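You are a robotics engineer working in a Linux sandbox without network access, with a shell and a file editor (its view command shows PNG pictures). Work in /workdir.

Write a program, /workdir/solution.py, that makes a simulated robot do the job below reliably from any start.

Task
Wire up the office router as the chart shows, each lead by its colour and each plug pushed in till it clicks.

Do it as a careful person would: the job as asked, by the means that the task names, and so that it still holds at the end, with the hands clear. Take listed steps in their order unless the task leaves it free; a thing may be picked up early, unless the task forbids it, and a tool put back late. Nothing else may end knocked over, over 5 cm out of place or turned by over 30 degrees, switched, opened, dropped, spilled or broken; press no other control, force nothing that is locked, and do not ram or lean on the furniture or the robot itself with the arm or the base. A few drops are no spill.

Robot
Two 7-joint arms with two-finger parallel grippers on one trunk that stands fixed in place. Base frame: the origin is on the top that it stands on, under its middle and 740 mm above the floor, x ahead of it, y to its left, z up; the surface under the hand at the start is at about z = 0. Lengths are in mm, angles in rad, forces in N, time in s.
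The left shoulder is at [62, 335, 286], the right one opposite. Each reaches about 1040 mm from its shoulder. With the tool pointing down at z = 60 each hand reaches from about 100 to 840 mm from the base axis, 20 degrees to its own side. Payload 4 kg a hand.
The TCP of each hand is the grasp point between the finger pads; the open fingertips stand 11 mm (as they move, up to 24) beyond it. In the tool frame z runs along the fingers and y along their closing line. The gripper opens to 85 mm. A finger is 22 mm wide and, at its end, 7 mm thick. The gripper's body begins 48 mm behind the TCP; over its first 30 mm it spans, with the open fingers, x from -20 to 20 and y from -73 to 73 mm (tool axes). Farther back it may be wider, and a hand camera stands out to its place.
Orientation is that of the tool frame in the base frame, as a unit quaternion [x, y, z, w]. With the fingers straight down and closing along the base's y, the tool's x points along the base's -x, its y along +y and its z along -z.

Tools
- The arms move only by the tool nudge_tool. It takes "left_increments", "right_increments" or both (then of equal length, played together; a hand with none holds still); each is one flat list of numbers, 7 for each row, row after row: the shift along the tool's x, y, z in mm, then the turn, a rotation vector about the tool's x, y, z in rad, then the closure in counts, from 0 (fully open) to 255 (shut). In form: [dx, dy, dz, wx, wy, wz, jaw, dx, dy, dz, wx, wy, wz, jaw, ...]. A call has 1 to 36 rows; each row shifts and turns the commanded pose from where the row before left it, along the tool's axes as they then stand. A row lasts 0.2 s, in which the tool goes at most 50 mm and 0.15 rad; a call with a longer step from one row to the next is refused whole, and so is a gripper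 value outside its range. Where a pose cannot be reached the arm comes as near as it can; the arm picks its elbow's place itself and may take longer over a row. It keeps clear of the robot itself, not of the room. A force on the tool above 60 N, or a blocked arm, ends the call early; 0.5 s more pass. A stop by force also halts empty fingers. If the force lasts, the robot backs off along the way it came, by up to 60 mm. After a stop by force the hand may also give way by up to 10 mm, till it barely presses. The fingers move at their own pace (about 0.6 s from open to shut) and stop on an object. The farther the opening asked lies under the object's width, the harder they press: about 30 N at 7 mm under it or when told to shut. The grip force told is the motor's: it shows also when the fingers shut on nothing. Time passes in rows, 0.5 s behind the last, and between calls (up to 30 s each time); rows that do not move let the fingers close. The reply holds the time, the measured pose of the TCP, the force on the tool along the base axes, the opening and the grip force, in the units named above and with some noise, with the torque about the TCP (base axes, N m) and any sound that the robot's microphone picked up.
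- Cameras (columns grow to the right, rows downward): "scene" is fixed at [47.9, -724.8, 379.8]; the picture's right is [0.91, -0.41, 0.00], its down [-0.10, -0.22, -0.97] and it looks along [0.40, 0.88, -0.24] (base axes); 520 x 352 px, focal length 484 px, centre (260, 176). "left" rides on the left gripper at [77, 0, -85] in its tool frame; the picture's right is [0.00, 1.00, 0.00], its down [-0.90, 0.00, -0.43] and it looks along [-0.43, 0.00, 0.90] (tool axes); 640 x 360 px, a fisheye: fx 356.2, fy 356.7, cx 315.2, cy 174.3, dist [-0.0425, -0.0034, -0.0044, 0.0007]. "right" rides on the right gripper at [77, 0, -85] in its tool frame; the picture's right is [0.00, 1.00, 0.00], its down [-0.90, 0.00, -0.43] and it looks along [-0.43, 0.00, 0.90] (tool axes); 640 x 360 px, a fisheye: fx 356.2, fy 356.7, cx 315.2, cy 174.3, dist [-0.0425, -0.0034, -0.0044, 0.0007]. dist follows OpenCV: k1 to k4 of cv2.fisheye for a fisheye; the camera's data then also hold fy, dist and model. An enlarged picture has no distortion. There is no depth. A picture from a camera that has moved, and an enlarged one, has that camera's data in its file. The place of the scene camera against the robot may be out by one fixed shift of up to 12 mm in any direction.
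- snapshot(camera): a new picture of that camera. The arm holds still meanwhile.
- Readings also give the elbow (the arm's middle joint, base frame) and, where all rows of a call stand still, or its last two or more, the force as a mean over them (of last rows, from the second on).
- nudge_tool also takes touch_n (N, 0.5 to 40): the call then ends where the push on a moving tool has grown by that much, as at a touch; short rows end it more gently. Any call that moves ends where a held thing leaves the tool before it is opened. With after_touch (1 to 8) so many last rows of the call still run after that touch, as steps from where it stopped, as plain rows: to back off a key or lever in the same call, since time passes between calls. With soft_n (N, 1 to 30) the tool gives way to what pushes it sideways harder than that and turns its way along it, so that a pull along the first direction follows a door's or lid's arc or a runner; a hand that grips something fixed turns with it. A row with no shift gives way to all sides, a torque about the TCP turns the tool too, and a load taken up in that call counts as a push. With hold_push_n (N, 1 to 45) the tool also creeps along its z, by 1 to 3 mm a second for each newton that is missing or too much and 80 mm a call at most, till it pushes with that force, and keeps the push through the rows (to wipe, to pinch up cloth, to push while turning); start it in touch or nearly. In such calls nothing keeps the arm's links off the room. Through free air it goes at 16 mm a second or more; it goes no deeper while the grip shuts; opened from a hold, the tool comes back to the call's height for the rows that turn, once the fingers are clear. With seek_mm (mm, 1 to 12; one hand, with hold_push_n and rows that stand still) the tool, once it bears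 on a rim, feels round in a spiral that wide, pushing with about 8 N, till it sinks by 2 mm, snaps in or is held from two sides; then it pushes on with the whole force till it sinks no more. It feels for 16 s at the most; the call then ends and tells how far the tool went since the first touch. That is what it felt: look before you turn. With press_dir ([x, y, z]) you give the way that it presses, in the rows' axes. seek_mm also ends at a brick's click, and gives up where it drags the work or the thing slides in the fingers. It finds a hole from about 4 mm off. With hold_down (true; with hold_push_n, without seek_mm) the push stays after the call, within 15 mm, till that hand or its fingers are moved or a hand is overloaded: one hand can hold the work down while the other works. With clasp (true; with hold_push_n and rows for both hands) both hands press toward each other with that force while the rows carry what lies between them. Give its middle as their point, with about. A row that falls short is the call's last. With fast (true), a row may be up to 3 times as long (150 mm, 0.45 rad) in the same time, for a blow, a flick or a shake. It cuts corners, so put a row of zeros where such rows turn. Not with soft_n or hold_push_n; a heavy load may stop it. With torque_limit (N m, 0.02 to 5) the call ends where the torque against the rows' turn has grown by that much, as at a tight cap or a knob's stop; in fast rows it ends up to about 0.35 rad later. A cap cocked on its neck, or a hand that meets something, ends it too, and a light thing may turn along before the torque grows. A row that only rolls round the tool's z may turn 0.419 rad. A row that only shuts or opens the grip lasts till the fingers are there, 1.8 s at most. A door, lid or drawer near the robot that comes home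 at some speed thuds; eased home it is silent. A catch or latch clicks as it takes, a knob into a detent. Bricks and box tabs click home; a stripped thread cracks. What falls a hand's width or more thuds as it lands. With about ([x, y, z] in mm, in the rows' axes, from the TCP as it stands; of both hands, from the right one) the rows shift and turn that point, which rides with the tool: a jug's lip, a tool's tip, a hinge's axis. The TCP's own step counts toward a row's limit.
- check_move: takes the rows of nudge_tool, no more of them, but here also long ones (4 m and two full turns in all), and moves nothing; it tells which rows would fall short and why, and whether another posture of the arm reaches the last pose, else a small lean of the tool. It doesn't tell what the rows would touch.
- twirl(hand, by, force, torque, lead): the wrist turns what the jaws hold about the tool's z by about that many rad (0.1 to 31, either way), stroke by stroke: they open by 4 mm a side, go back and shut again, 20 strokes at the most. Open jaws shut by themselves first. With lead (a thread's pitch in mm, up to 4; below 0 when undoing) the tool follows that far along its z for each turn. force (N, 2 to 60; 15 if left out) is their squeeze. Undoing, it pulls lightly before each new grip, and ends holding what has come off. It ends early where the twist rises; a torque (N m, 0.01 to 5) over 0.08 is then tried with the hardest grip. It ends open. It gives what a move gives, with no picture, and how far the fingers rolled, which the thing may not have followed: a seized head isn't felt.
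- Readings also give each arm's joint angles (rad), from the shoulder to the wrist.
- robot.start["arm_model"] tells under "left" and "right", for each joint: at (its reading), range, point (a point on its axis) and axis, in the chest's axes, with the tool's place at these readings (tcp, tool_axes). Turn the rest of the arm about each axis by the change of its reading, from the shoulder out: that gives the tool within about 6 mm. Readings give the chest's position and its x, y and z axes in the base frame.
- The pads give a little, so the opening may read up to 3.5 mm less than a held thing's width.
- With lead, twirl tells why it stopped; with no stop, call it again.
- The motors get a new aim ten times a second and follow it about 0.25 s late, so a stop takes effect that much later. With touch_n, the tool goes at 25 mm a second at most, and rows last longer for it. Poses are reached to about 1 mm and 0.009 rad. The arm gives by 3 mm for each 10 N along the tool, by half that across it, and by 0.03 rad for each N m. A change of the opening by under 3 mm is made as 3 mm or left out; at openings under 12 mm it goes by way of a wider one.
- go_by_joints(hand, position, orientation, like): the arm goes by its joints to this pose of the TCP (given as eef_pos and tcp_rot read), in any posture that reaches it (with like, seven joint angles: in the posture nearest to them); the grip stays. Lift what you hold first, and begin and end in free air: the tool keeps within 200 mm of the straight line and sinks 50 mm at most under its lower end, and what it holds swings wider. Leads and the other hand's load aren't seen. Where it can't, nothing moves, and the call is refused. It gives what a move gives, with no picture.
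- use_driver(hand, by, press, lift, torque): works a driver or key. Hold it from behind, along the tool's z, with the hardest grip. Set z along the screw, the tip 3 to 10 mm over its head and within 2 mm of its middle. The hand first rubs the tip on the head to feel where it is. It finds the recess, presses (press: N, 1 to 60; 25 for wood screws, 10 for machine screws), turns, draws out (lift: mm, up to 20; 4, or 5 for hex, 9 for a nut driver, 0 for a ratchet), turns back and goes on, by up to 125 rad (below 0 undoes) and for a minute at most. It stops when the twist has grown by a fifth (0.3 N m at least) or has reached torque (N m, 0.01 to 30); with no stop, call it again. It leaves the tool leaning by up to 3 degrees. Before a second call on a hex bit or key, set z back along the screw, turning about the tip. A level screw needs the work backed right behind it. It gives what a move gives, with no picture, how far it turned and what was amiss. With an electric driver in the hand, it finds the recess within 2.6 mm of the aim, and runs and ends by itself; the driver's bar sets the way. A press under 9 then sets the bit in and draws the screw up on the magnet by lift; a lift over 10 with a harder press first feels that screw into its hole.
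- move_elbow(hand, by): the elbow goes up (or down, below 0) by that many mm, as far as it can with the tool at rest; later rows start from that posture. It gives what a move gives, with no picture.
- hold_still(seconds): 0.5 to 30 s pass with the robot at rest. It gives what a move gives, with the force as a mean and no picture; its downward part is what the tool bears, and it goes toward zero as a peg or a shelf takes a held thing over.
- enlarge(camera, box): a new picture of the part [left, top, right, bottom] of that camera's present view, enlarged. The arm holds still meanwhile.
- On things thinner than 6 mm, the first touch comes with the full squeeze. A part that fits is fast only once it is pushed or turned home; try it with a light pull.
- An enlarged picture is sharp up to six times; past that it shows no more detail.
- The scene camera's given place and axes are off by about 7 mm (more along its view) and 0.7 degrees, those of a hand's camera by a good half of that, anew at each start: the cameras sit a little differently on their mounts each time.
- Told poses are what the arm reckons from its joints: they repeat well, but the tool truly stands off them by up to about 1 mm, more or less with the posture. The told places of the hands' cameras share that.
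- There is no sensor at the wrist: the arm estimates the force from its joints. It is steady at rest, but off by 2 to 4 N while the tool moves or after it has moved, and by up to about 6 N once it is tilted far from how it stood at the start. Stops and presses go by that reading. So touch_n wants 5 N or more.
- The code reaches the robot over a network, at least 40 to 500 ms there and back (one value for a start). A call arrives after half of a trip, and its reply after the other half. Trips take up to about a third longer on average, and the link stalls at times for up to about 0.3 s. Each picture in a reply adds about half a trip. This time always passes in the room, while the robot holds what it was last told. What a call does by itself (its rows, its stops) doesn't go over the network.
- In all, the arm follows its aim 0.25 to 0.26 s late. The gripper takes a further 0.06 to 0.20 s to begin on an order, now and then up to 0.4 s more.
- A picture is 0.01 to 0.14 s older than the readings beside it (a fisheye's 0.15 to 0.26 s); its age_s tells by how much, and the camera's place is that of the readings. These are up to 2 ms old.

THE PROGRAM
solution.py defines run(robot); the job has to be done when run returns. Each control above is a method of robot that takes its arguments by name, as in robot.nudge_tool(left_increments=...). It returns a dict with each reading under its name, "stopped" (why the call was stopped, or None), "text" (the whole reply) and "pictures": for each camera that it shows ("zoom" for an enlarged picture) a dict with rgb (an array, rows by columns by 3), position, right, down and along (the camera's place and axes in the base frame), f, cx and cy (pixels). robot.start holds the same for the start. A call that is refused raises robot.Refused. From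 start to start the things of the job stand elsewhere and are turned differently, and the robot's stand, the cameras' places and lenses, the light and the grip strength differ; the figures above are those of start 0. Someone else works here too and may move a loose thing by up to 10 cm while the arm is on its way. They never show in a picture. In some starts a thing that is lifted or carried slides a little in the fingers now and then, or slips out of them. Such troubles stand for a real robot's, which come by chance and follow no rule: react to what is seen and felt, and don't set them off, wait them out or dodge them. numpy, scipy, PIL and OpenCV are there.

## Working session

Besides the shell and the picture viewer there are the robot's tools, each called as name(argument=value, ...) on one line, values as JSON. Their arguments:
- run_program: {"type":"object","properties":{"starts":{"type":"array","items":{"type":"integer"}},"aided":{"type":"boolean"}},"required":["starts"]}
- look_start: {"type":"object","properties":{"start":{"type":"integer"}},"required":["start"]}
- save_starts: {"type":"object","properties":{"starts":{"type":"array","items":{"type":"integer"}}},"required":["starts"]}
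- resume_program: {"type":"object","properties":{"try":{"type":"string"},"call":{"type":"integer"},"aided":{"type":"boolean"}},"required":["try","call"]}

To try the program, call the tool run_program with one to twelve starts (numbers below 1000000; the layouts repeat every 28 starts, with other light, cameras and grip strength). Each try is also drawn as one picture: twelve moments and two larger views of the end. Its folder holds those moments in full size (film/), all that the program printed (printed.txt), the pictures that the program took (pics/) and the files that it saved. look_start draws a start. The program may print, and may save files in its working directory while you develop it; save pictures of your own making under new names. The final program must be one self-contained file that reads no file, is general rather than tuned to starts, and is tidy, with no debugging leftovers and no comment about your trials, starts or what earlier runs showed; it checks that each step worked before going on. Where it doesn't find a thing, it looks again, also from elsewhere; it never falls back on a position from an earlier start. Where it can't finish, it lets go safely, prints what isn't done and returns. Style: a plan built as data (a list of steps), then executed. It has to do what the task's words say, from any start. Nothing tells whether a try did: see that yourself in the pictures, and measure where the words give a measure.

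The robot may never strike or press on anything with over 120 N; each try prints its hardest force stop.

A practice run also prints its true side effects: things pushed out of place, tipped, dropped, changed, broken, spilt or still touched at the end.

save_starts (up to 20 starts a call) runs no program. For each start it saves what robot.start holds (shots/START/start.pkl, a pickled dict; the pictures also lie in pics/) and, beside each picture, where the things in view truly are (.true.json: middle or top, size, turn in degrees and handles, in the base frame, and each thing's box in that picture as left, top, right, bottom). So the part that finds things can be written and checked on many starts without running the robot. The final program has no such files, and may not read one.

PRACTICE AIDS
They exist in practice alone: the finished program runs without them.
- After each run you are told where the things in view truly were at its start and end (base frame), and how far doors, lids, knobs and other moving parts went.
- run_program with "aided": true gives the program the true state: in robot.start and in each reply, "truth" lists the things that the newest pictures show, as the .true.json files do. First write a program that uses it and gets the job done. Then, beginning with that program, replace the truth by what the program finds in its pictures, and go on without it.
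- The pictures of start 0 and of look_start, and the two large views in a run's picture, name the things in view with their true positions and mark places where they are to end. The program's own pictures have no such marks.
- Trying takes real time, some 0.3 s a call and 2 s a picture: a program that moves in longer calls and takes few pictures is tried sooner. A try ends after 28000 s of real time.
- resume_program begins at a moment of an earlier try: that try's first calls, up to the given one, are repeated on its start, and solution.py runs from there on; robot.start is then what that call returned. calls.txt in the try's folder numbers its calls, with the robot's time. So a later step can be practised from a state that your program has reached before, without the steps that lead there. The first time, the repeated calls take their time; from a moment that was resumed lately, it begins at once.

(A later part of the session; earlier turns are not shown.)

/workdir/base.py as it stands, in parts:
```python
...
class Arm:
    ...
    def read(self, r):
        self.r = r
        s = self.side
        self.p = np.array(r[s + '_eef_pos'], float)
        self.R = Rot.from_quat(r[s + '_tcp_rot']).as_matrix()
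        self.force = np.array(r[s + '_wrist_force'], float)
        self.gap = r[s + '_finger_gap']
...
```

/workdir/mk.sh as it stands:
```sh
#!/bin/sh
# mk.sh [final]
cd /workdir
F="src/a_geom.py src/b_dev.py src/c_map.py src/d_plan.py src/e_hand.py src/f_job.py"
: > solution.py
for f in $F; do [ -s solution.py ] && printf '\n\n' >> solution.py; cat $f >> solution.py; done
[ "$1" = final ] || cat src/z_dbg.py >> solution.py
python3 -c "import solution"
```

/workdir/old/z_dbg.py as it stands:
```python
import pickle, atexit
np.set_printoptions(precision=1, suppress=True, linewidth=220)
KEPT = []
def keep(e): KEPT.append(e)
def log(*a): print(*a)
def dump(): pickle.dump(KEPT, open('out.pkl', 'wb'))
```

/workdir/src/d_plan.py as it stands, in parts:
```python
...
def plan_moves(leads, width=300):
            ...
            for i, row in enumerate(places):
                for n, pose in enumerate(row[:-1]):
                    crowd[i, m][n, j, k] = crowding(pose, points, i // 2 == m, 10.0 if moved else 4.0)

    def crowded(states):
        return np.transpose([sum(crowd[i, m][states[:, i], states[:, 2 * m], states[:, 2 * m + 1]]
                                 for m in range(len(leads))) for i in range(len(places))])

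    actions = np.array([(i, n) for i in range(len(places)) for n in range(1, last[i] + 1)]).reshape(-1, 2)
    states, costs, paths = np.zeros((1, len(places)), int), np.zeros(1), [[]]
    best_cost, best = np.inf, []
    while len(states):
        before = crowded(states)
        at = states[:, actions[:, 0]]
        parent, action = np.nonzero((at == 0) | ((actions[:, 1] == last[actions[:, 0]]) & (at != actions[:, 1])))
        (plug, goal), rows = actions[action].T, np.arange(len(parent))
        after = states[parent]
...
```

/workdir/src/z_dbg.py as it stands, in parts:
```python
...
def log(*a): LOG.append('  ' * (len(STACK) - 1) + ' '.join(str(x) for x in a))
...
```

```bash
cd /workdir && ls runs runs/011_start0 && cut -c1-210 runs/011_start0/log.txt | head -220
```

```text
runs:
002_start1
004_start0
005_start0
005_start18
005_start3
006_start0
007_start0
008_start0
009_start0
009_start7
010_start1
010_start10
010_start14
010_start15
010_start2
010_start21
010_start24
010_start26
010_start27
010_start3
010_start5
010_start8
011_start0
011_start7

runs/011_start0:
calls.txt
film
film.png
log.txt
out.pkl
pics
printed.txt
solution.py
>calibrate [left]
  >park [right]
    #1 4s r [ 400.1 -519.4  439.1] F [ 1.1 -1.4 -1.3] g 85.2    J [-0.7  0.2 -0.2  1.2  0.   1.7  2.7]
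  #2 6s l [268.6  80.  199.7] F [0.6 1.1 1.1] g 85.2    J [ 0.5  0.4 -0.2  1.8 -0.2  1.3  2.6]
  pic 0  
>find_fronts [left]
  >park [right]
  #4 8s l [379.7 180.3 149.9] F [-0.7  0.3  1.4] g 85.2    J [ 0.5  0.2 -0.   2.3  0.3  0.5  2.3]
  pic 1 T: bla(392,164,7,-20,90)
  #6 12s l [ 379.  -149.9  149.5] F [0.  1.9 0.7] g 85.2    J [ 1.1  0.7 -0.   1.4  0.3  0.9  1.9]
  pic 2 T: blu(354,-145,7,-13,90)
>measure_fronts [left]
  >park [right]
  #8 16s l [ 384.2 -270.5  119.4] F [0.  1.  1.2] g 85.2    J [ 1.2  1.  -0.   0.9  0.2  1.2  1.9]
  pic 3  
  #10 18s l [ 384.2 -120.9  119.7] F [-0.7  0.6 -0.2] g 85.2    J [ 1.   0.7 -0.   1.5  0.3  0.8  1.9]
  pic 4 T: red(393,-107,7,-8,90)
  #12 20s l [384.3  69.5 119.7] F [ 0.6 -0.6  0.3] g 85.2    J [ 0.8  0.4 -0.   2.1  0.3  0.5  2.1]
  pic 5 T: bla(356,61,7,-20,90)
  #14 22s l [384.2 269.1 119.7] F [0.  0.4 0.7] g 85.2    J [ 0.2  0.3 -0.1  2.4  0.2  0.3  2.7]
  pic 6  
>calibrate [right]
  >park [left]
    #16 23s l [384.4 268.6 149.8] F [ 0.3  1.3 -0.5] g 85.2    J [ 0.1  0.2 -0.1  2.3  0.2  0.4  2.7]
    #17 26s l [399.5 519.8 439.7] F [-0.8 -0.2  0.7] g 85.2    J [-0.4  0.2  0.2  1.2 -0.   1.7  2.8]
  #18 30s r [271.3 -80.4 199.5] F [ 1.8 -0.8 -1.6] g 85.2    J [ 0.2  0.5 -0.7  1.8  0.   1.3  2.3]
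  pic 7  
>measure_fronts [right]
  >park [left]
  #20 33s r [386.6 268.4 119.8] F [ 2.9 -1.7 -1.3] g 85.2    J [ 1.   1.  -0.3  0.9  0.5  1.2  1.7]
  pic 8  
  #22 36s r [386.6  68.8 119.4] F [ 0.5 -1.5 -0.2] g 85.2    J [ 0.8  0.6 -0.3  1.7  0.6  0.8  1.7]
  pic 9  
  #24 38s r [ 385.7 -122.1  119.9] F [ 2.4 -1.4 -0.6] g 85.2    J [ 0.4  0.4 -0.3  2.2  0.6  0.5  1.9]
  pic 10 T: red(393,-107,7,-8,90)
  #26 41s r [ 385.2 -270.9  119.8] F [ 1.  -1.2  0. ] g 85.2    J [-0.1  0.3 -0.4  2.4  0.5  0.4  2.4]
  pic 11  
>survey []
  >park [left]
  #28 42s r [ 385.5 -270.1  149.2] F [ 1.1 -1.8 -0.5] g 85.2    J [-0.3  0.2 -0.6  2.3  0.4  0.5  2.5]
  #29 45s r [358.4   0.6 409.8] F [ 0.3 -1.3 -0.9] g 85.2    J [ 0.4  0.6 -0.7  0.9  0.1  1.9  2.1]
  pic 12 T: bla(392,164,7,-20,90) bla(356,61,7,-20,90) yel(337,315,7,3,90) yel(339,204,7,0,89) blu(389,-48,7,-7,90) blu(354,-145,7,-13,90) red(405,2,7,-6,90) red(393,-107,7,-8,90)
  pic 13 T: bla(392,164,7,-20,90) bla(356,61,7,-20,90) yel(337,315,7,3,90) yel(339,204,7,0,89) blu(389,-48,7,-7,90) blu(354,-145,7,-13,90) red(405,2,7,-6,90) red(393,-107,7,-8,90)
=survey [bla [392.4 163.4 -19.6] [356.2  60.2 -19.8], yel [336.5 314.4   3.3] [338.2 203.9   0. ], blu [388.6 -48.6  -7.4] [ 353.6 -145.8  -13.1], red [404.1   1.9  -6.1] [ 392.6 -107.3   -8. ]]
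>plan_moves 
=plan_moves [Move(yellow0 [336.5 314.4   3.3]->[384.2 366.1] stage 0.00), Move(black0 [392.4 163.4 -19.6]->[433.2 292. ] SEAT 0.13), Move(black1 [356.2  60.2 -19.8]->[433.  137.1] SEAT 0.00), Move(red1 [ 392.6 
>carry_out [Move(yellow0 [336.5 314.4   3.3]->[384.2 366.1] stage 0.00)]
  >choose_grasp [Move(yellow0 [336.5 314.4   3.3]->[384.2 366.1] stage 0.00)]
    >park [right]
      #32 52s r [ 399.2 -520.6  439.4] F [-0.3  0.  -1.4] g 85.2    J [-0.7  0.2 -0.2  1.2  0.   1.7  2.7]
  =choose_grasp [Move(yellow0 [336.5 314.4   3.3]->[384.2 366.1] stage 0.00), Grasp(left t0 r0)]
  #34 55s l [331.6 314.7 150.2] F [0.7 0.3 1.2] g 22.3    J [-0.1  0.2 -0.1  2.3  0.   0.7  3. ]
  pic 14 T: yel(337,315,7,3,90)
  #36 56s l [333.4 315.1  71.2] F [0.1 0.5 0.7] g 22.3    J [-0.1  0.4 -0.2  2.4  0.2  0.4  2.8]
  #37 58s l [333.5 315.1  25.6] F [-0.6  1.2  1.3] g 22.3    J [-0.1  0.6 -0.2  2.4  0.4  0.2  2.6]
  #38 59s l [333.4 315.   27. ] F [-0.6  0.5  1.8] g 13.9    J [-0.1  0.6 -0.2  2.4  0.4  0.2  2.6]
  >inspect [left, yellow, 0.00, -0.70]
    pic 15 T: yel(337,316,7,3,90)
  =inspect [-0.03, 0.9814776]
  #40 60s l [333.5 315.4  38.1] F [-0.6  0.  -0.5] g 13.9    J [-0.1  0.5 -0.2  2.4  0.4  0.2  2.6]
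  #41 62s l [333.9 314.8  78.9] F [-0.8  0.2 -0.6] g 13.9    J [-0.2  0.4 -0.4  2.4  0.3  0.4  2.7]
  #42 63s l [380.3 366.5  79.4] F [-1.8 -0.5 -0.8] g 13.9    J [-0.5  0.5 -0.5  2.2  0.5  0.5  2.8]
  >let_go [left]
    #43 66s l [379.5 366.7  29.9] F [0.4 0.4 1.2] g 13.9    J [-0.4  0.6 -0.4  2.3  0.6  0.4  2.7]
    #44 66s l [379.4 366.6  29.7] F [-0.6  0.4  1.3] g 22.0    J [-0.4  0.6 -0.4  2.3  0.6  0.4  2.7]
    #45 67s l [379.7 366.4  60.6] F [-0.4  0.2 -0.8] g 22.0    J [-0.5  0.5 -0.5  2.2  0.5  0.5  2.7]
>survey []
  >park [right]
  #46 69s l [379.8 366.1 149.7] F [-0.1 -0.4 -0.1] g 22.0    J [-0.7  0.4 -0.8  2.1  0.4  0.8  2.9]
  #47 72s l [355.1   0.6 409.6] F [-0.3  1.4 -0.3] g 85.2    J [ 0.3  0.6 -0.9  0.9  0.2  2.   2.1]
  pic 16 T: bla(392,164,7,-20,90) bla(356,61,7,-20,90) yel(383,366,7,0,90) yel(340,204,7,-12,90) blu(389,-48,7,-7,90) blu(354,-145,7,-13,90) red(405,2,7,-6,90) red(393,-107,7,-8,90)
  pic 17 T: bla(392,164,7,-20,90) bla(356,61,7,-20,90) yel(383,366,7,0,90) yel(340,204,7,-12,90) blu(389,-48,7,-7,90) blu(354,-145,7,-13,90) red(405,2,7,-6,90) red(393,-107,7,-8,90)
=survey [bla [393.6 162.8 -20.1] [357.4  59.7 -19.5], yel [384.1 365.1   0.5] [341.  203.5 -11.5], blu [390.  -49.3  -7.7] [ 354.9 -146.5  -13.2], red [405.7   1.4  -6.3] [ 393.9 -108.    -8.3]]
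>plan_moves 
=plan_moves [Move(black0 [393.6 162.8 -20.1]->[433.2 292. ] SEAT 0.01), Move(black1 [357.4  59.7 -19.5]->[433.  137.1] SEAT 0.00), Move(red1 [ 393.9 -108.    -8.3]->[ 433.6 -240.7] SEAT 0.01), Move(red0 [405.7 
>carry_out [Move(black0 [393.6 162.8 -20.1]->[433.2 292. ] SEAT 0.01)]
  >choose_grasp [Move(black0 [393.6 162.8 -20.1]->[433.2 292. ] SEAT 0.01)]
    >park [right]
  =choose_grasp [Move(black0 [393.6 162.8 -20.1]->[433.2 292. ] SEAT 0.01), Grasp(left t13 r0)]
  #51 78s l [383.7 165.9 150.8] F [-1.1  0.5  1.6] g 22.0    J [-0.2  0.3 -0.8  2.2  0.6  0.6  2.4]
  pic 18 T: bla(392,164,7,-20,90)
  #53 79s l [384.2 166.6  72.5] F [-0.8  0.   1. ] g 22.0    J [ 0.1  0.5 -0.4  2.3  1.   0.3  2. ]
  #54 81s l [385.  166.7  27.5] F [-0.8 -0.3  2. ] g 22.0    J [ 0.6  0.6  0.2  2.4  1.3 -0.1  1.7]
  #55 82s l [385.1 166.6  27.7] F [-0.8 -0.3  2.1] g 13.3    J [ 0.6  0.6  0.2  2.4  1.3 -0.1  1.7]
  >inspect [left, black, 0.23, -0.21]
    pic 19 T: bla(392,164,7,-19,90)
  =inspect [2.07, 0.98673224]
  #57 84s l [383.  165.9  39.2] F [0.1 0.6 0.2] g 13.3    J [ 0.4  0.6 -0.1  2.3  1.4  0.1  1.6]
  #58 85s l [380.4 166.7  80.3] F [ 0.4  0.3 -0.2] g 13.3    J [ 0.1  0.5 -0.5  2.3  1.   0.3  2. ]
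  #59 87s l [378.8 291.8  81.2] F [-1.1 -0.9  1.3] g 13.3    J [-0.2  0.4 -0.4  2.4  1.   0.2  2. ]
  >insert [left, Move(black0 [394.4 163.6 -19. ]->[433.3 292. ] SEAT 0.01), 0.23, -0.21, 2.07]
    #60 88s l [376.8 291.9  57.2] F [-0.2  1.4  1.5] g 13.3    J [0.2 0.4 0.  2.5 1.3 0.  1.7]
    >inspect [left, black, 0.23, -0.21]
      pic 20 T: bla(385,292,36,0,90)
    =inspect [0.73, 0.9811459]
    #62 90s l [407.8 291.1  56.4] F [-1.6  0.9  1.1] g 12.7    J [-0.1  0.5 -0.2  2.4  1.2  0.2  1.9]
    #63 90s l [409.4 292.   56.5] F [-0.7  0.1  1.4] g 12.7    J [-0.1  0.5 -0.3  2.4  1.1  0.2  1.9]
    #64 91s l [409.3 291.8  56.7] F [-0.7  0.2  1.4] g 12.7    J [-0.1  0.5 -0.3  2.4  1.1  0.2  1.9]
    #65 93s l [414.1 291.4  56.2] F [-1.3  0.1  0.2] g 12.7  stopped in row 5 (left hand): the force on the tool changed by as much as was asked; the commanded pose now li  J [-0.1  0.5 -0.3  2.3  1.1  0.2  1.9
    #66 93s l [410.1 291.9  57.7] F [0.9 0.7 0.9] g 13.3    J [-0.1  0.5 -0.3  2.4  1.1  0.2  1.9]
    #67 94s l [408.3 292.6  59.8] F [ 0.1  0.3 -0.7] g 12.7    J [-0.1  0.5 -0.3  2.4  1.1  0.2  1.9]
    #68 95s l [410.1 292.6  59.4] F [-1.3 -0.6  0.6] g 12.7    J [-0.1  0.5 -0.3  2.4  1.1  0.2  1.9]
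    #69 96s l [410.2 291.9  59. ] F [-0.3  1.4  0.5] g 12.7    J [-0.1  0.5 -0.3  2.4  1.1  0.2  1.9]
    #70 97s l [414.4 292.6  57.9] F [-1.5  0.3  0.3] g 13.3  stopped in row 5 (left hand): the force on the tool changed by as much as was asked; the commanded pose now li  J [-0.1  0.5 -0.3  2.3  1.1  0.2  1.9
    >push [left, [ 1. -0.  0.], [-0.3  1.4  0.5], [422.3 292.   58.8]]
      #71 98s l [415.7 292.3  57.8] F [-4.2  2.8  0. ] g 13.3    J [-0.1  0.5 -0.3  2.3  1.1  0.2  1.9]
      #72 99s l [417.6 292.6  57.9] F [-7.9  0.9  1.6] g 12.7    J [-0.1  0.5 -0.3  2.3  1.1  0.2  1.9]
      #73 99s l [418.9 292.5  58. ] F [-14.    1.8   3.8] g 12.7    J [-0.1  0.5 -0.4  2.3  1.1  0.2  1.9]
      #74 100s l [419.7 292.4  58.5] F [-16.3   1.4   3.3] g 12.7    J [-0.2  0.5 -0.4  2.3  1.1  0.3  2. ]
      #75 101s l [423.7 292.6  58. ] F [-16.2   1.3   2.2] g 12.7 snap   J [-0.2  0.5 -0.4  2.3  1.1  0.3  2. ]
      #76 102s l [423.4 292.5  57.6] F [-2.2  3.5 -1.8] g 12.7    J [-0.1  0.5 -0.3  2.3  1.1  0.2  1.9]
    =push True
    #77 103s l [423.4 291.6  58.9] F [-0.4  0.6  1. ] g 22.0    J [-0.1  0.5 -0.3  2.3  1.1  0.2  1.9]
    #78 104s l [415.8 291.8 109.2] F [-0.6  0.4 -0.1] g 22.0    J [-0.4  0.4 -0.7  2.3  0.8  0.4  2.2]
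>survey []
  >park [right]
  #79 105s l [416.  291.8 150.9] F [-0.9  0.5  0.2] g 22.0    J [-0.6  0.3 -0.9  2.2  0.6  0.6  2.4]
  #80 108s l [356.6  -0.7 411.2] F [-0.7  1.5  1. ] g 84.9    J [ 0.3  0.6 -1.   0.9  0.2  2.   2. ]
  pic 21 T: bla(431,293,36,0,89) bla(356,61,7,-39,90) yel(383,366,7,0,90) yel(340,204,7,-13,90) blu(389,-48,7,-7,90) blu(354,-145,7,-13,90) red(405,2,7,-6,90) red(393,-107,7,-8,90)
  pic 22 T: bla(431,293,36,0,89) bla(356,61,7,-39,90) yel(383,366,7,0,90) yel(340,204,7,-13,90) blu(389,-48,7,-7,90) blu(354,-145,7,-13,90) red(405,2,7,-6,90) red(393,-107,7,-8,90)
=survey [bla in [358.2  60.4 -38.8], yel [383.9 365.1   0. ] [341.1 203.6 -12.4], blu [389.9 -49.1  -7.5] [ 354.9 -146.5  -13.4], red [405.8   1.4  -6.3] [ 393.9 -107.9   -8.2]]
>plan_moves 
=plan_moves [Move(black1 [358.2  60.4 -38.8]->[433.  137.1] SEAT 0.00), Move(red1 [ 393.9 -107.9   -8.2]->[ 433.6 -240.7] SEAT 0.01), Move(red0 [405.8   1.4  -6.3]->[433.8   1.1] SEAT 0.00), Move(blue0 [389.9 -
>carry_out [Move(black1 [358.2  60.4 -38.8]->[433.  137.1] SEAT 0.00)]
  >choose_grasp [Move(black1 [358.2  60.4 -38.8]->[433.  137.1] SEAT 0.00)]
    >park [left]
      #83 114s l [402.7 517.8 441.1] F [-0.5 -0.4  1.1] g 84.9    J [-1.   0.2 -0.6  1.2  0.1  1.7  2.6]
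  =choose_grasp [Move(black1 [358.2  60.4 -38.8]->[433.  137.1] SEAT 0.00), Grasp(right t0 r0)]
  #85 118s r [356.3  63.5 147.9] F [ 1.5 -1.8 -0.3] g 22.0    J [ 0.6  0.7 -0.6  1.6  0.4  1.   1.2]
  pic 23 T: bla(356,61,7,-39,90)
  #87 119s r [354.9  64.5  70.2] F [ 0.4 -0.5 -0.6] g 22.0    J [ 0.6  0.8 -0.5  1.6  0.5  0.8  1.1]
  #88 121s r [355.4  64.2  25.3] F [ 0.8 -1.5 -0.8] g 22.0    J [ 0.6  0.9 -0.5  1.7  0.5  0.7  1.1]
  #89 122s r [355.4  64.2  25.2] F [ 0.8 -1.6 -0.7] g 12.7    J [ 0.6  0.9 -0.5  1.7  0.5  0.7  1.1]
  >inspect [right, black, 0.00, -1.00]
    pic 24 T: bla(358,63,7,-39,90)
  =inspect [0.07, 0.9993323]
  #91 124s r [355.2  64.   38. ] F [ 1.1  0.8 -1.8] g 12.7    J [ 0.6  0.8 -0.5  1.7  0.5  0.8  1.1]
  #92 125s r [355.2  63.8  78.1] F [-0.1 -0.6  0.1] g 12.7    J [ 0.6  0.8 -0.5  1.6  0.5  0.9  1.1]
  #93 127s r [384.1 138.1  77.4] F [ 0.8 -0.1 -1.3] g 12.7    J [ 0.6  0.9 -0.7  1.3  0.6  1.1  1.8]
  >insert [right, Move(black1 [357.1  61.2 -38.8]->[431.7 137.9] SEAT 0.00), 0.00, -1.00, 0.07]
    #94 128s r [383.8 137.3  53.2] F [ 0.8 -1.2 -1.8] g 12.7    J [ 0.6  1.  -0.7  1.3  0.6  1.   1.7]
    >inspect [right, black, 0.00, -1.00]
      pic 25 T: bla(387,138,35,0,90)
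    =inspect [0.40, 0.99923193]
    #96 129s r [415.3 137.6  53.8] F [ 0.8 -1.1 -2.1] g 12.7    J [ 0.6  1.  -0.7  1.3  0.6  1.1  1.8]
    #97 130s r [416.6 138.4  53.9] F [-0.2 -0.7 -1. ] g 12.7    J [ 0.6  1.  -0.7  1.3  0.6  1.1  1.8]
    #98 131s r [416.4 137.4  55.1] F [-0.4 -1.3 -0.9] g 12.7    J [ 0.6  1.  -0.7  1.3  0.6  1.1  1.8]
    #99 132s r [416.8 137.2  54.7] F [-0.4 -1.2 -0.7] g 12.7    J [ 0.6  1.  -0.7  1.3  0.6  1.1  1.8]
    #100 133s r [417.2 138.1  54.2] F [ 0.3 -0.5 -0.5] g 12.7    J [ 0.6  1.  -0.7  1.3  0.6  1.1  1.8]
    #101 133s r [417.2 138.1  54.3] F [ 0.4 -0.7 -0.5] g 12.7    J [ 0.6  1.  -0.7  1.3  0.6  1.1  1.8]
    #102 135s r [423.2 137.9  54.7] F [-7.  -4.3  2.4] g 12.7    J [ 0.6  1.  -0.7  1.2  0.6  1.1  1.8]
    >push [right, [1. 0. 0.], [ 0.4 -0.7 -0.5], [428.1 137.9  54.8]]
      #103 136s r [424.  137.8  54.5] F [-10.1  -3.4   2.3] g 12.7    J [ 0.6  1.  -0.7  1.2  0.6  1.1  1.8]
      #104 136s r [425.3 137.9  54.7] F [-10.8  -3.1   1.5] g 12.7    J [ 0.6  1.  -0.7  1.2  0.6  1.1  1.9]
      #105 137s r [428.6 137.8  54.4] F [-14.6  -3.2   2.4] g 12.7 snap   J [ 0.6  1.  -0.7  1.2  0.6  1.1  1.9]
      #106 138s r [428.4 137.9  54.2] F [-1.7 -2.9  1. ] g 12.7    J [ 0.6  1.  -0.7  1.2  0.6  1.1  1.8]
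    =push True
    #107 139s r [429.7 138.4  54.1] F [ 1.5 -1.1 -1.2] g 22.0    J [ 0.6  1.  -0.7  1.2  0.6  1.1  1.8]
    #108 140s r [422.1 138.5 104.8] F [ 1.  -1.6 -0.2] g 22.0    J [ 0.6  1.  -0.7  1.2  0.6  1.2  1.9]
>survey []
  >park [left]
  #109 141s r [421.6 138.  150.2] F [ 1.4  0.3 -0.1] g 22.0    J [ 0.6  0.9 -0.7  1.1  0.6  1.3  1.9]
  #110 144s r [357.6   0.7 410.6] F [ 0.4 -1.2 -2. ] g 85.2    J [ 0.3  0.6 -0.9  0.9  0.2  2.   2.1]
  pic 26 T: bla(431,293,36,0,89) bla(431,138,36,0,90) yel(383,366,7,0,90) yel(340,204,7,-13,90) blu(389,-48,7,-7,90) blu(354,-145,7,-13,90) red(405,2,7,-6,90) red(393,-107,7,-8,90)
  pic 27 T: bla(431,293,36,0,89) bla(431,138,36,0,90) yel(383,366,7,0,90) yel(340,204,7,-13,90) blu(389,-48,7,-7,90) blu(354,-145,7,-13,90) red(405,2,7,-6,90) red(393,-107,7,-8,90)
=survey [bla in in, yel [381.9 365.2   0.2] [339.3 203.9 -12.6], blu [388.6 -49.   -7.3] [ 353.5 -146.3  -13.2], red [403.8   1.5  -6.5] [ 392.4 -107.7   -8.3]]
>plan_moves 
=plan_moves [Move(red1 [ 392.4 -107.7   -8.3]->[ 433.6 -240.7] SEAT 0.01), Move(red0 [403.8   1.5  -6.5]->[433.8   1.1] SEAT 0.00), Move(blue0 [388.6 -49.   -7.3]->[433.8  44.1] SEAT 0.29), Move(blue1 [ 353.5 -
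>carry_out [Move(red1 [ 392.4 -107.7   -8.3]->[ 433.6 -240.7] SEAT 0.01)]
  >choose_grasp [Move(red1 [ 392.4 -107.7   -8.3]->[ 433.6 -240.7] SEAT 0.01)]
    >park [left]
  =choose_grasp [Move(red1 [ 392.4 -107.7   -8.3]->[ 433.6 -240.7] SEAT 0.01), Grasp(right t13 r0)]
  #114 148s r [ 384.  -106.3  151.2] F [ 0.4  0.1 -0.8] g 22.0    J [ 0.2  0.4 -0.7  2.1  0.7  0.7  1.7]
  pic 28 T: red(393,-107,7,-8,90)
  #116 149s r [ 383.6 -105.4   72.6] F [ 1.4 -0.1 -0.2] g 22.0    J [ 0.4  0.6 -0.5  2.2  0.9  0.5  1.4]
  #117 152s r [ 384.9 -104.9   27.5] F [ 1.7 -1.6  0.1] g 22.0    J [ 0.5  0.7 -0.3  2.2  1.1  0.4  1.2]
  #118 153s r [ 384.8 -104.9   27.5] F [ 1.7 -1.6  0.1] g 13.9    J [ 0.5  0.7 -0.3  2.2  1.1  0.4  1.2]
  >inspect [right, red, 0.23, -0.21]
    pic 29 T: red(393,-106,7,-8,90)
  =inspect [-0.70, 0.94760317]
  #120 154s r [ 383.5 -105.    39.9] F [ 0.1 -0.3 -0.3] g 13.9    J [ 0.5  0.6 -0.4  2.2  1.1  0.4  1.2]
  #121 155s r [ 382.3 -105.1   81.4] F [ 1.1 -0.8 -1.8] g 13.9    J [ 0.4  0.5 -0.5  2.1  0.9  0.6  1.4]
  #122 157s r [ 379.2 -240.6   81.3] F [ 2.9  0.3 -0.8] g 13.9    J [-0.   0.4 -0.5  2.4  1.1  0.3  1.7]
  >insert [right, Move(red1 [ 392.9 -106.8   -7.4]->[ 432.7 -240.3] SEAT 0.01), 0.23, -0.21, -0.70]
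    #123 158s r [ 380.2 -239.8   57.2] F [ 1.6 -1.3 -0.9] g 13.9    J [ 0.1  0.5 -0.3  2.4  1.3  0.2  1.5]
    >inspect [right, red, 0.23, -0.21]
      pic 30 T: red(389,-240,36,0,90)
    =inspect [-1.03, 0.98110133]
    #125 159s r [ 406.9 -241.1   56.8] F [ 1.5 -3.   0.8] g 13.9    J [ 0.   0.5 -0.4  2.3  1.2  0.3  1.6]
    #126 160s r [ 409.2 -240.2   57.1] F [ 1.7 -1.1  0.3] g 13.9    J [ 0.   0.5 -0.4  2.3  1.2  0.3  1.6]
    #127 162s r [ 419.1 -240.2   57.3] F [ 0.3 -0.2 -0.8] g 13.9  stopped in row 6 (right hand): the force on the tool changed by as much as was asked; the commanded pose now l  J [-0.   0.5 -0.4  2.3  1.1  0.3
    >push [right, [1. 0. 0.], [ 1.7 -1.1  0.3], [ 424.5 -240.4   57. ]]
      #128 163s r [ 419.1 -240.1   57.2] F [-6.  -1.2  2.5] g 13.9    J [-0.   0.5 -0.4  2.3  1.2  0.3  1.7]
      #129 164s r [ 419.8 -240.3   57.2] F [-11.9  -0.6   4.6] g 13.9    J [-0.   0.5 -0.4  2.3  1.1  0.3  1.7]
      #130 164s r [ 424.7 -240.4   57.3] F [-7.9  0.3  3.5] g 13.9 snap   J [-0.   0.6 -0.4  2.3  1.1  0.3  1.7]
      #131 165s r [ 424.6 -240.4   57.2] F [ 1.7  0.7 -1.2] g 13.9    J [-0.   0.5 -0.4  2.3  1.2  0.3  1.7]
    =push True
    #132 166s r [ 424.6 -240.4   57.2] F [ 2.   0.6 -1. ] g 22.0    J [-0.   0.5 -0.4  2.3  1.2  0.3  1.7]
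    #133 168s r [ 416.8 -240.   106.7] F [ 2.5 -0.6  0.8] g 22.0    J [-0.2  0.4 -0.7  2.3  0.9  0.5  2. ]
>survey []
  >park [left]
  #134 169s r [ 417.  -240.5  149.5] F [ 0.7 -0.3 -0.4] g 22.0    J [-0.4  0.4 -0.8  2.2  0.7  0.6  2.2]
  #135 171s r [357.4  -0.7 409.4] F [1.4 0.2 0.1] g 85.2    J [ 0.3  0.6 -1.   0.9  0.2  2.   2. ]
  pic 31 T: bla(431,293,36,0,89) bla(431,138,36,0,90) yel(383,366,7,0,90) yel(340,204,7,-13,90) blu(389,-48,7,-7,90) blu(354,-146,7,-12,90) red(406,-3,7,21,90) red(433,-240,36,0,90)
  pic 32 T: bla(431,293,36,0,89) bla(431,138,36,0,90) yel(383,366,7,0,90) yel(340,204,7,-13,90) blu(389,-48,7,-7,90) blu(354,-146,7,-12,90) red(406,-3,7,21,90) red(433,-240,36,0,90)
=survey [bla in in, yel [382.  365.2   0.3] [339.4 203.7 -12.7], blu [388.5 -48.9  -7.2] [ 353.5 -146.2  -12.8], red [405.2  -4.   20.5] in]
>plan_moves 
=plan_moves [Move(blue0 [388.5 -48.9  -7.2]->[383.8  84.2] stage 0.04), Move(blue1 [ 353.5 -146.2  -12.8]->[ 433.5 -120.5] SEAT 0.00), Move(red0 [405.2  -4.   20.5]->[433.8   1.1] SEAT 0.00), Move(blue0 [383.8 
>carry_out [Move(blue0 [388.5 -48.9  -7.2]->[383.8  84.2] stage 0.04)]
  >choose_grasp [Move(blue0 [388.5 -48.9  -7.2]->[383.8  84.2] stage 0.04)]
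    >park [left]
  =choose_grasp [Move(blue0 [388.5 -48.9  -7.2]->[383.8  84.2] stage 0.04), Grasp(right t0 r0)]
  #139 175s r [385.4 -48.7 149.5] F [-0.5 -1.  -0.1] g 22.3    J [ 0.2  0.6 -0.8  1.8  0.5  1.   1.8]
  pic 33 T: blu(389,-48,7,-7,90)
  #141 176s r [386.7 -47.8  70.5] F [ 0.4 -1.6  0.3] g 22.3    J [ 0.3  0.7 -0.7  1.9  0.7  0.8  1.7]
  #142 178s r [386.6 -48.8  25.4] F [ 0.8 -0.4 -0.8] g 22.3    J [ 0.3  0.8 -0.6  1.9  0.7  0.7  1.6]
  #143 180s r [386.9 -48.   25.6] F [ 0.9 -0.3 -1.1] g 13.9    J [ 0.3  0.8 -0.6  1.9  0.7  0.7  1.6]
  >inspect [right, blue, 0.00, -0.90]
    pic 34 T: blu(389,-48,7,-7,90)
  =inspect [-1.70, 0.86635447]
```

View /workdir/runs/011_start0/film.png

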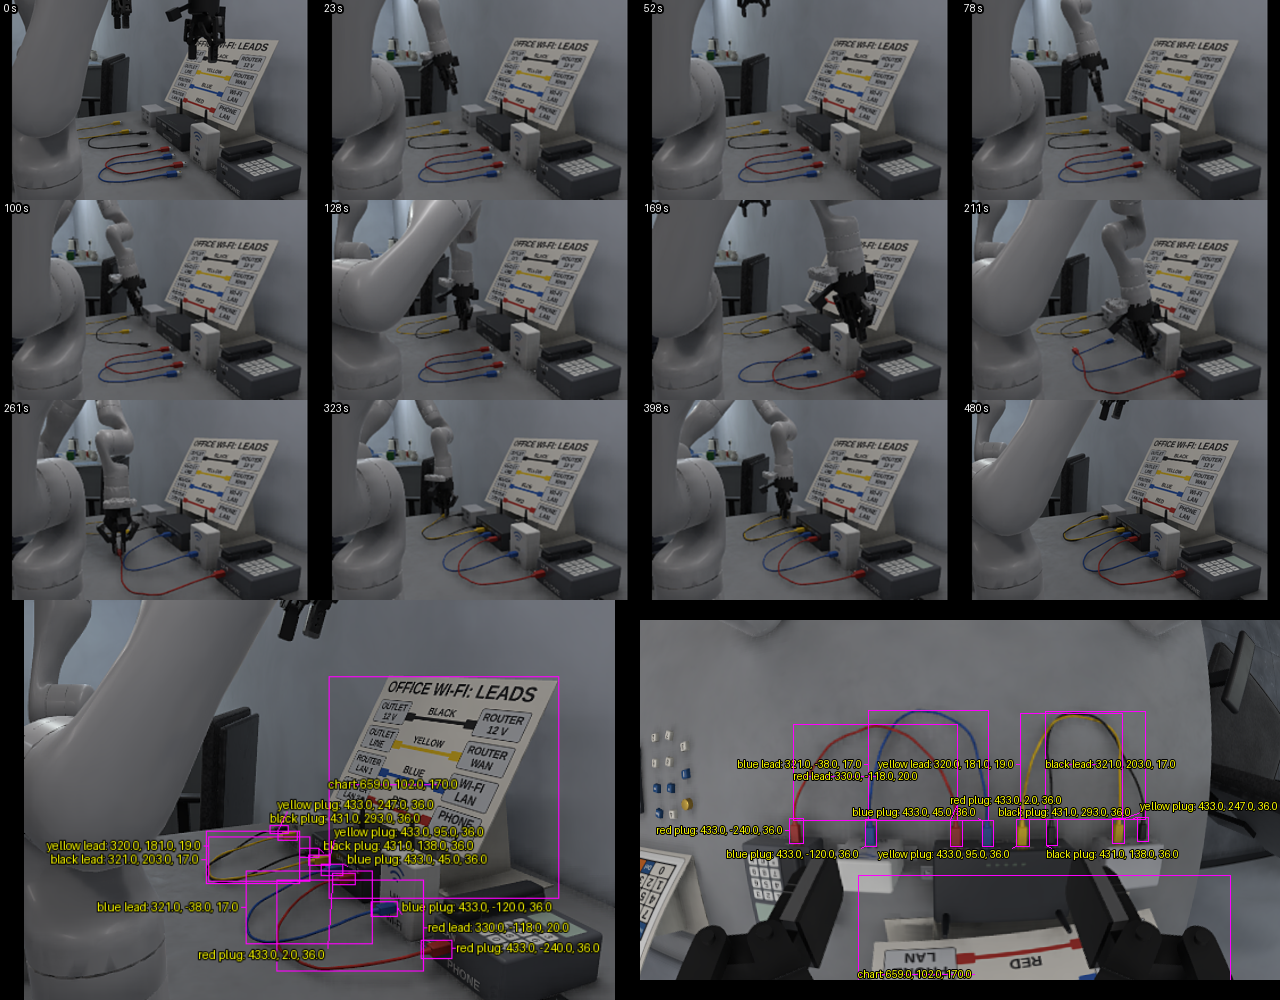

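```bash
cd /workdir && sed -i 's/for n in range(1, last\[i\] + 1)\]).reshape(-1, 2)/for n in range(1, last[i] + 1)], int).reshape(-1, 2)/' src/d_plan.py && grep -n "actions = " src/d_plan.py && cat > brief.py <<'EOF'
import sys, re, glob
# compact digest of a run's log: one line a step
def digest(d, full=False):
    L = open(d + '/log.txt').read().split('\n')
    out, cur = [], None
    for l in L:
        s = l.strip()
        if re.match(r'>(carry_out|press|drag|unplug|right_up)\b', s) and len(l) - len(s) <= 2:
            cur = [s.split()[0][1:] if not s.startswith('>press') else s[1:]]; out.append(cur); pecks = 0
        if cur is None: continue
        if s.startswith('=choose_grasp'):
            cur.append(re.sub(r'\s+', ' ', s[14:]).replace('Move', '').replace('Grasp', ''))
        elif s.startswith('=inspect'):
            m = re.findall(r'-?[\d.]+', s); cur.append('i(%s,%.2f)' % (m[0], float(m[1])))
        elif s.startswith('!!'):
            if s not in cur: cur.append(s)
        elif s.startswith('#'):
            n = s.split()[0]
            if not any(c.startswith('#') for c in cur): cur.append(n)
            if 'snap' in s or 'click' in s: cur.append('snap')
            if 'thud' in s: cur.append('THUD')
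            if 'stopped' in s and 'as much as was asked' not in s: cur.append('STOP[' + s[s.index('stopped'):][:90] + ']')
            elif 'stopped' in s: cur.append('t')
            if 'out of reach' in s: cur.append('REACH')
            if 'check' in s: cur.append('chk')
    return out
if __name__ == '__main__':
    for pat in sys.argv[1:]:
        for d in sorted(glob.glob('runs/' + pat)):
            print('==', d)
            for c in digest(d): print(' '.join(c))
EOF
python3 brief.py '011_*'; ./mk.sh
```

```text
72:    actions = np.array([(i, n) for i in range(len(places)) for n in range(1, last[i] + 1)], int).reshape(-1, 2)
== runs/011_start0
carry_out #32 [(yellow0 [336.5 314.4 3.3]->[384.2 366.1] stage 0.00), (left t0 r0)] i(-0.03,0.98)
carry_out [(black0 [393.6 162.8 -20.1]->[433.2 292. ] SEAT 0.01), (left t13 r0)] #51 i(2.07,0.99) i(0.73,0.98) t t snap
carry_out #83 [(black1 [358.2 60.4 -38.8]->[433. 137.1] SEAT 0.00), (right t0 r0)] i(0.07,1.00) i(0.40,1.00) snap
carry_out [(red1 [ 392.4 -107.7 -8.3]->[ 433.6 -240.7] SEAT 0.01), (right t13 r0)] #114 i(-0.70,0.95) i(-1.03,0.98) t snap
carry_out [(blue0 [388.5 -48.9 -7.2]->[383.8 84.2] stage 0.04), (right t0 r0)] #139 i(-1.70,0.87)
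carry_out [(blue1 [ 354.7 -145.6 -26.1]->[ 433.5 -120.5] SEAT 0.00), (right t13 r0)] #156 i(-1.03,0.99) i(-1.03,0.96) t snap
carry_out [(blue0 [385.4 83.1 19.1]->[433.8 44.1] SEAT 0.01), (right t0 r0)] #185 i(-1.03,0.98) i(-1.03,0.96) snap
carry_out #209 [(red0 [264.4 40.2 82.7]->[433.8 1.1] SEAT 0.11), (left t0 r0)] i(0.30,0.89) i(0.30,0.92) t snap
carry_out [(yellow1 [340.9 203.6 -12.6]->[433.8 94.1] SEAT 0.00), (left t0 r0)] #238 i(-1.03,0.98) i(-1.37,0.90) t snap
carry_out [(yellow0 [386.4 362.5 40.8]->[434.1 246. ] SEAT 0.00), (left t0 r0)] #268 i(-0.70,1.00) i(-0.70,0.99) t snap
press [black, 0] #293
press [red, 0] #309
press [yellow, 1] #326
press [yellow, 0] #342
press [black, 1] #358
press [red, 1] #376
press [blue, 1] #392
press [blue, 0] #408
== runs/011_start7
carry_out [(yellow0 [381.5 264.1 19.8]->[382.4 316. ] stage 0.00), (right t24 r0)] #33 i(-1.70,0.96)
carry_out [(black0 [394. 56.6 -14.5]->[431.5 242. ] SEAT 0.00), (right t0 r0)] #50 i(-0.60,0.97) i(-0.60,0.97) snap
carry_out [(black1 [382.6 3.8 -34.9]->[430.8 86.5] SEAT 0.10), (right t0 r0)] #78 i(0.07,0.98) i(0.07,0.99) snap
carry_out [(red1 [ 396. -147.4 -7. ]->[ 381.9 -170.3] stage 0.00), (right t0 r0)] #102 i(0.30,0.96)
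carry_out #118 [(blue0 [ 369. -250.4 9.6]->[ 381.4 -106.4] stage 0.34), (left t0 r0)] i(0.97,0.93)
carry_out #136 [(red1 [ 382. -171.4 -4.6]->[ 382.2 -270.3] stage 0.00), (right t0 r0)] i(-0.37,0.95)
carry_out [(red0 [410.5 -40.8 20.9]->[431.5 -49.5] SEAT 0.00), (right t13 r0)] #155 i(-0.03,0.99) i(0.30,0.90) snap
carry_out [(blue1 [ 389.6 -354.4 -34.5]->[ 431.8 -170.3] SEAT 0.00), (right t13 r0)] #183 i(-0.03,0.99) i(0.30,0.96) snap
carry_out [(blue0 [ 382.1 -101.6 0.9]->[431.6 -6.5] SEAT 0.01), (right t0 r0)] #210 i(-0.03,0.91) i(-0.37,0.97) snap
carry_out [(yellow1 [416.7 161.6 1.6]->[431.6 43.5] SEAT 0.00), (right t0 r0)] #236 i(-0.37,0.93) i(-0.37,0.96) t snap
carry_out [(red1 [ 388.3 -270.6 -33.3]->[ 432.3 -290.2] SEAT 0.00), (right t13 r0)] #266 i(0.97,1.00) i(0.97,0.96) t snap
carry_out #295 [(yellow0 [385.4 314.8 41.7]->[432.4 196. ] SEAT 0.00), (left t0 r0)] i(-1.37,0.99) i(-1.37,0.98) t snap
press [yellow, 0] #319
press [black, 0] #335
press [black, 1] #351
press [red, 0] #368
press [blue, 1] #384
press [blue, 0] #400
press [yellow, 1] #415
press [red, 1] #432
```

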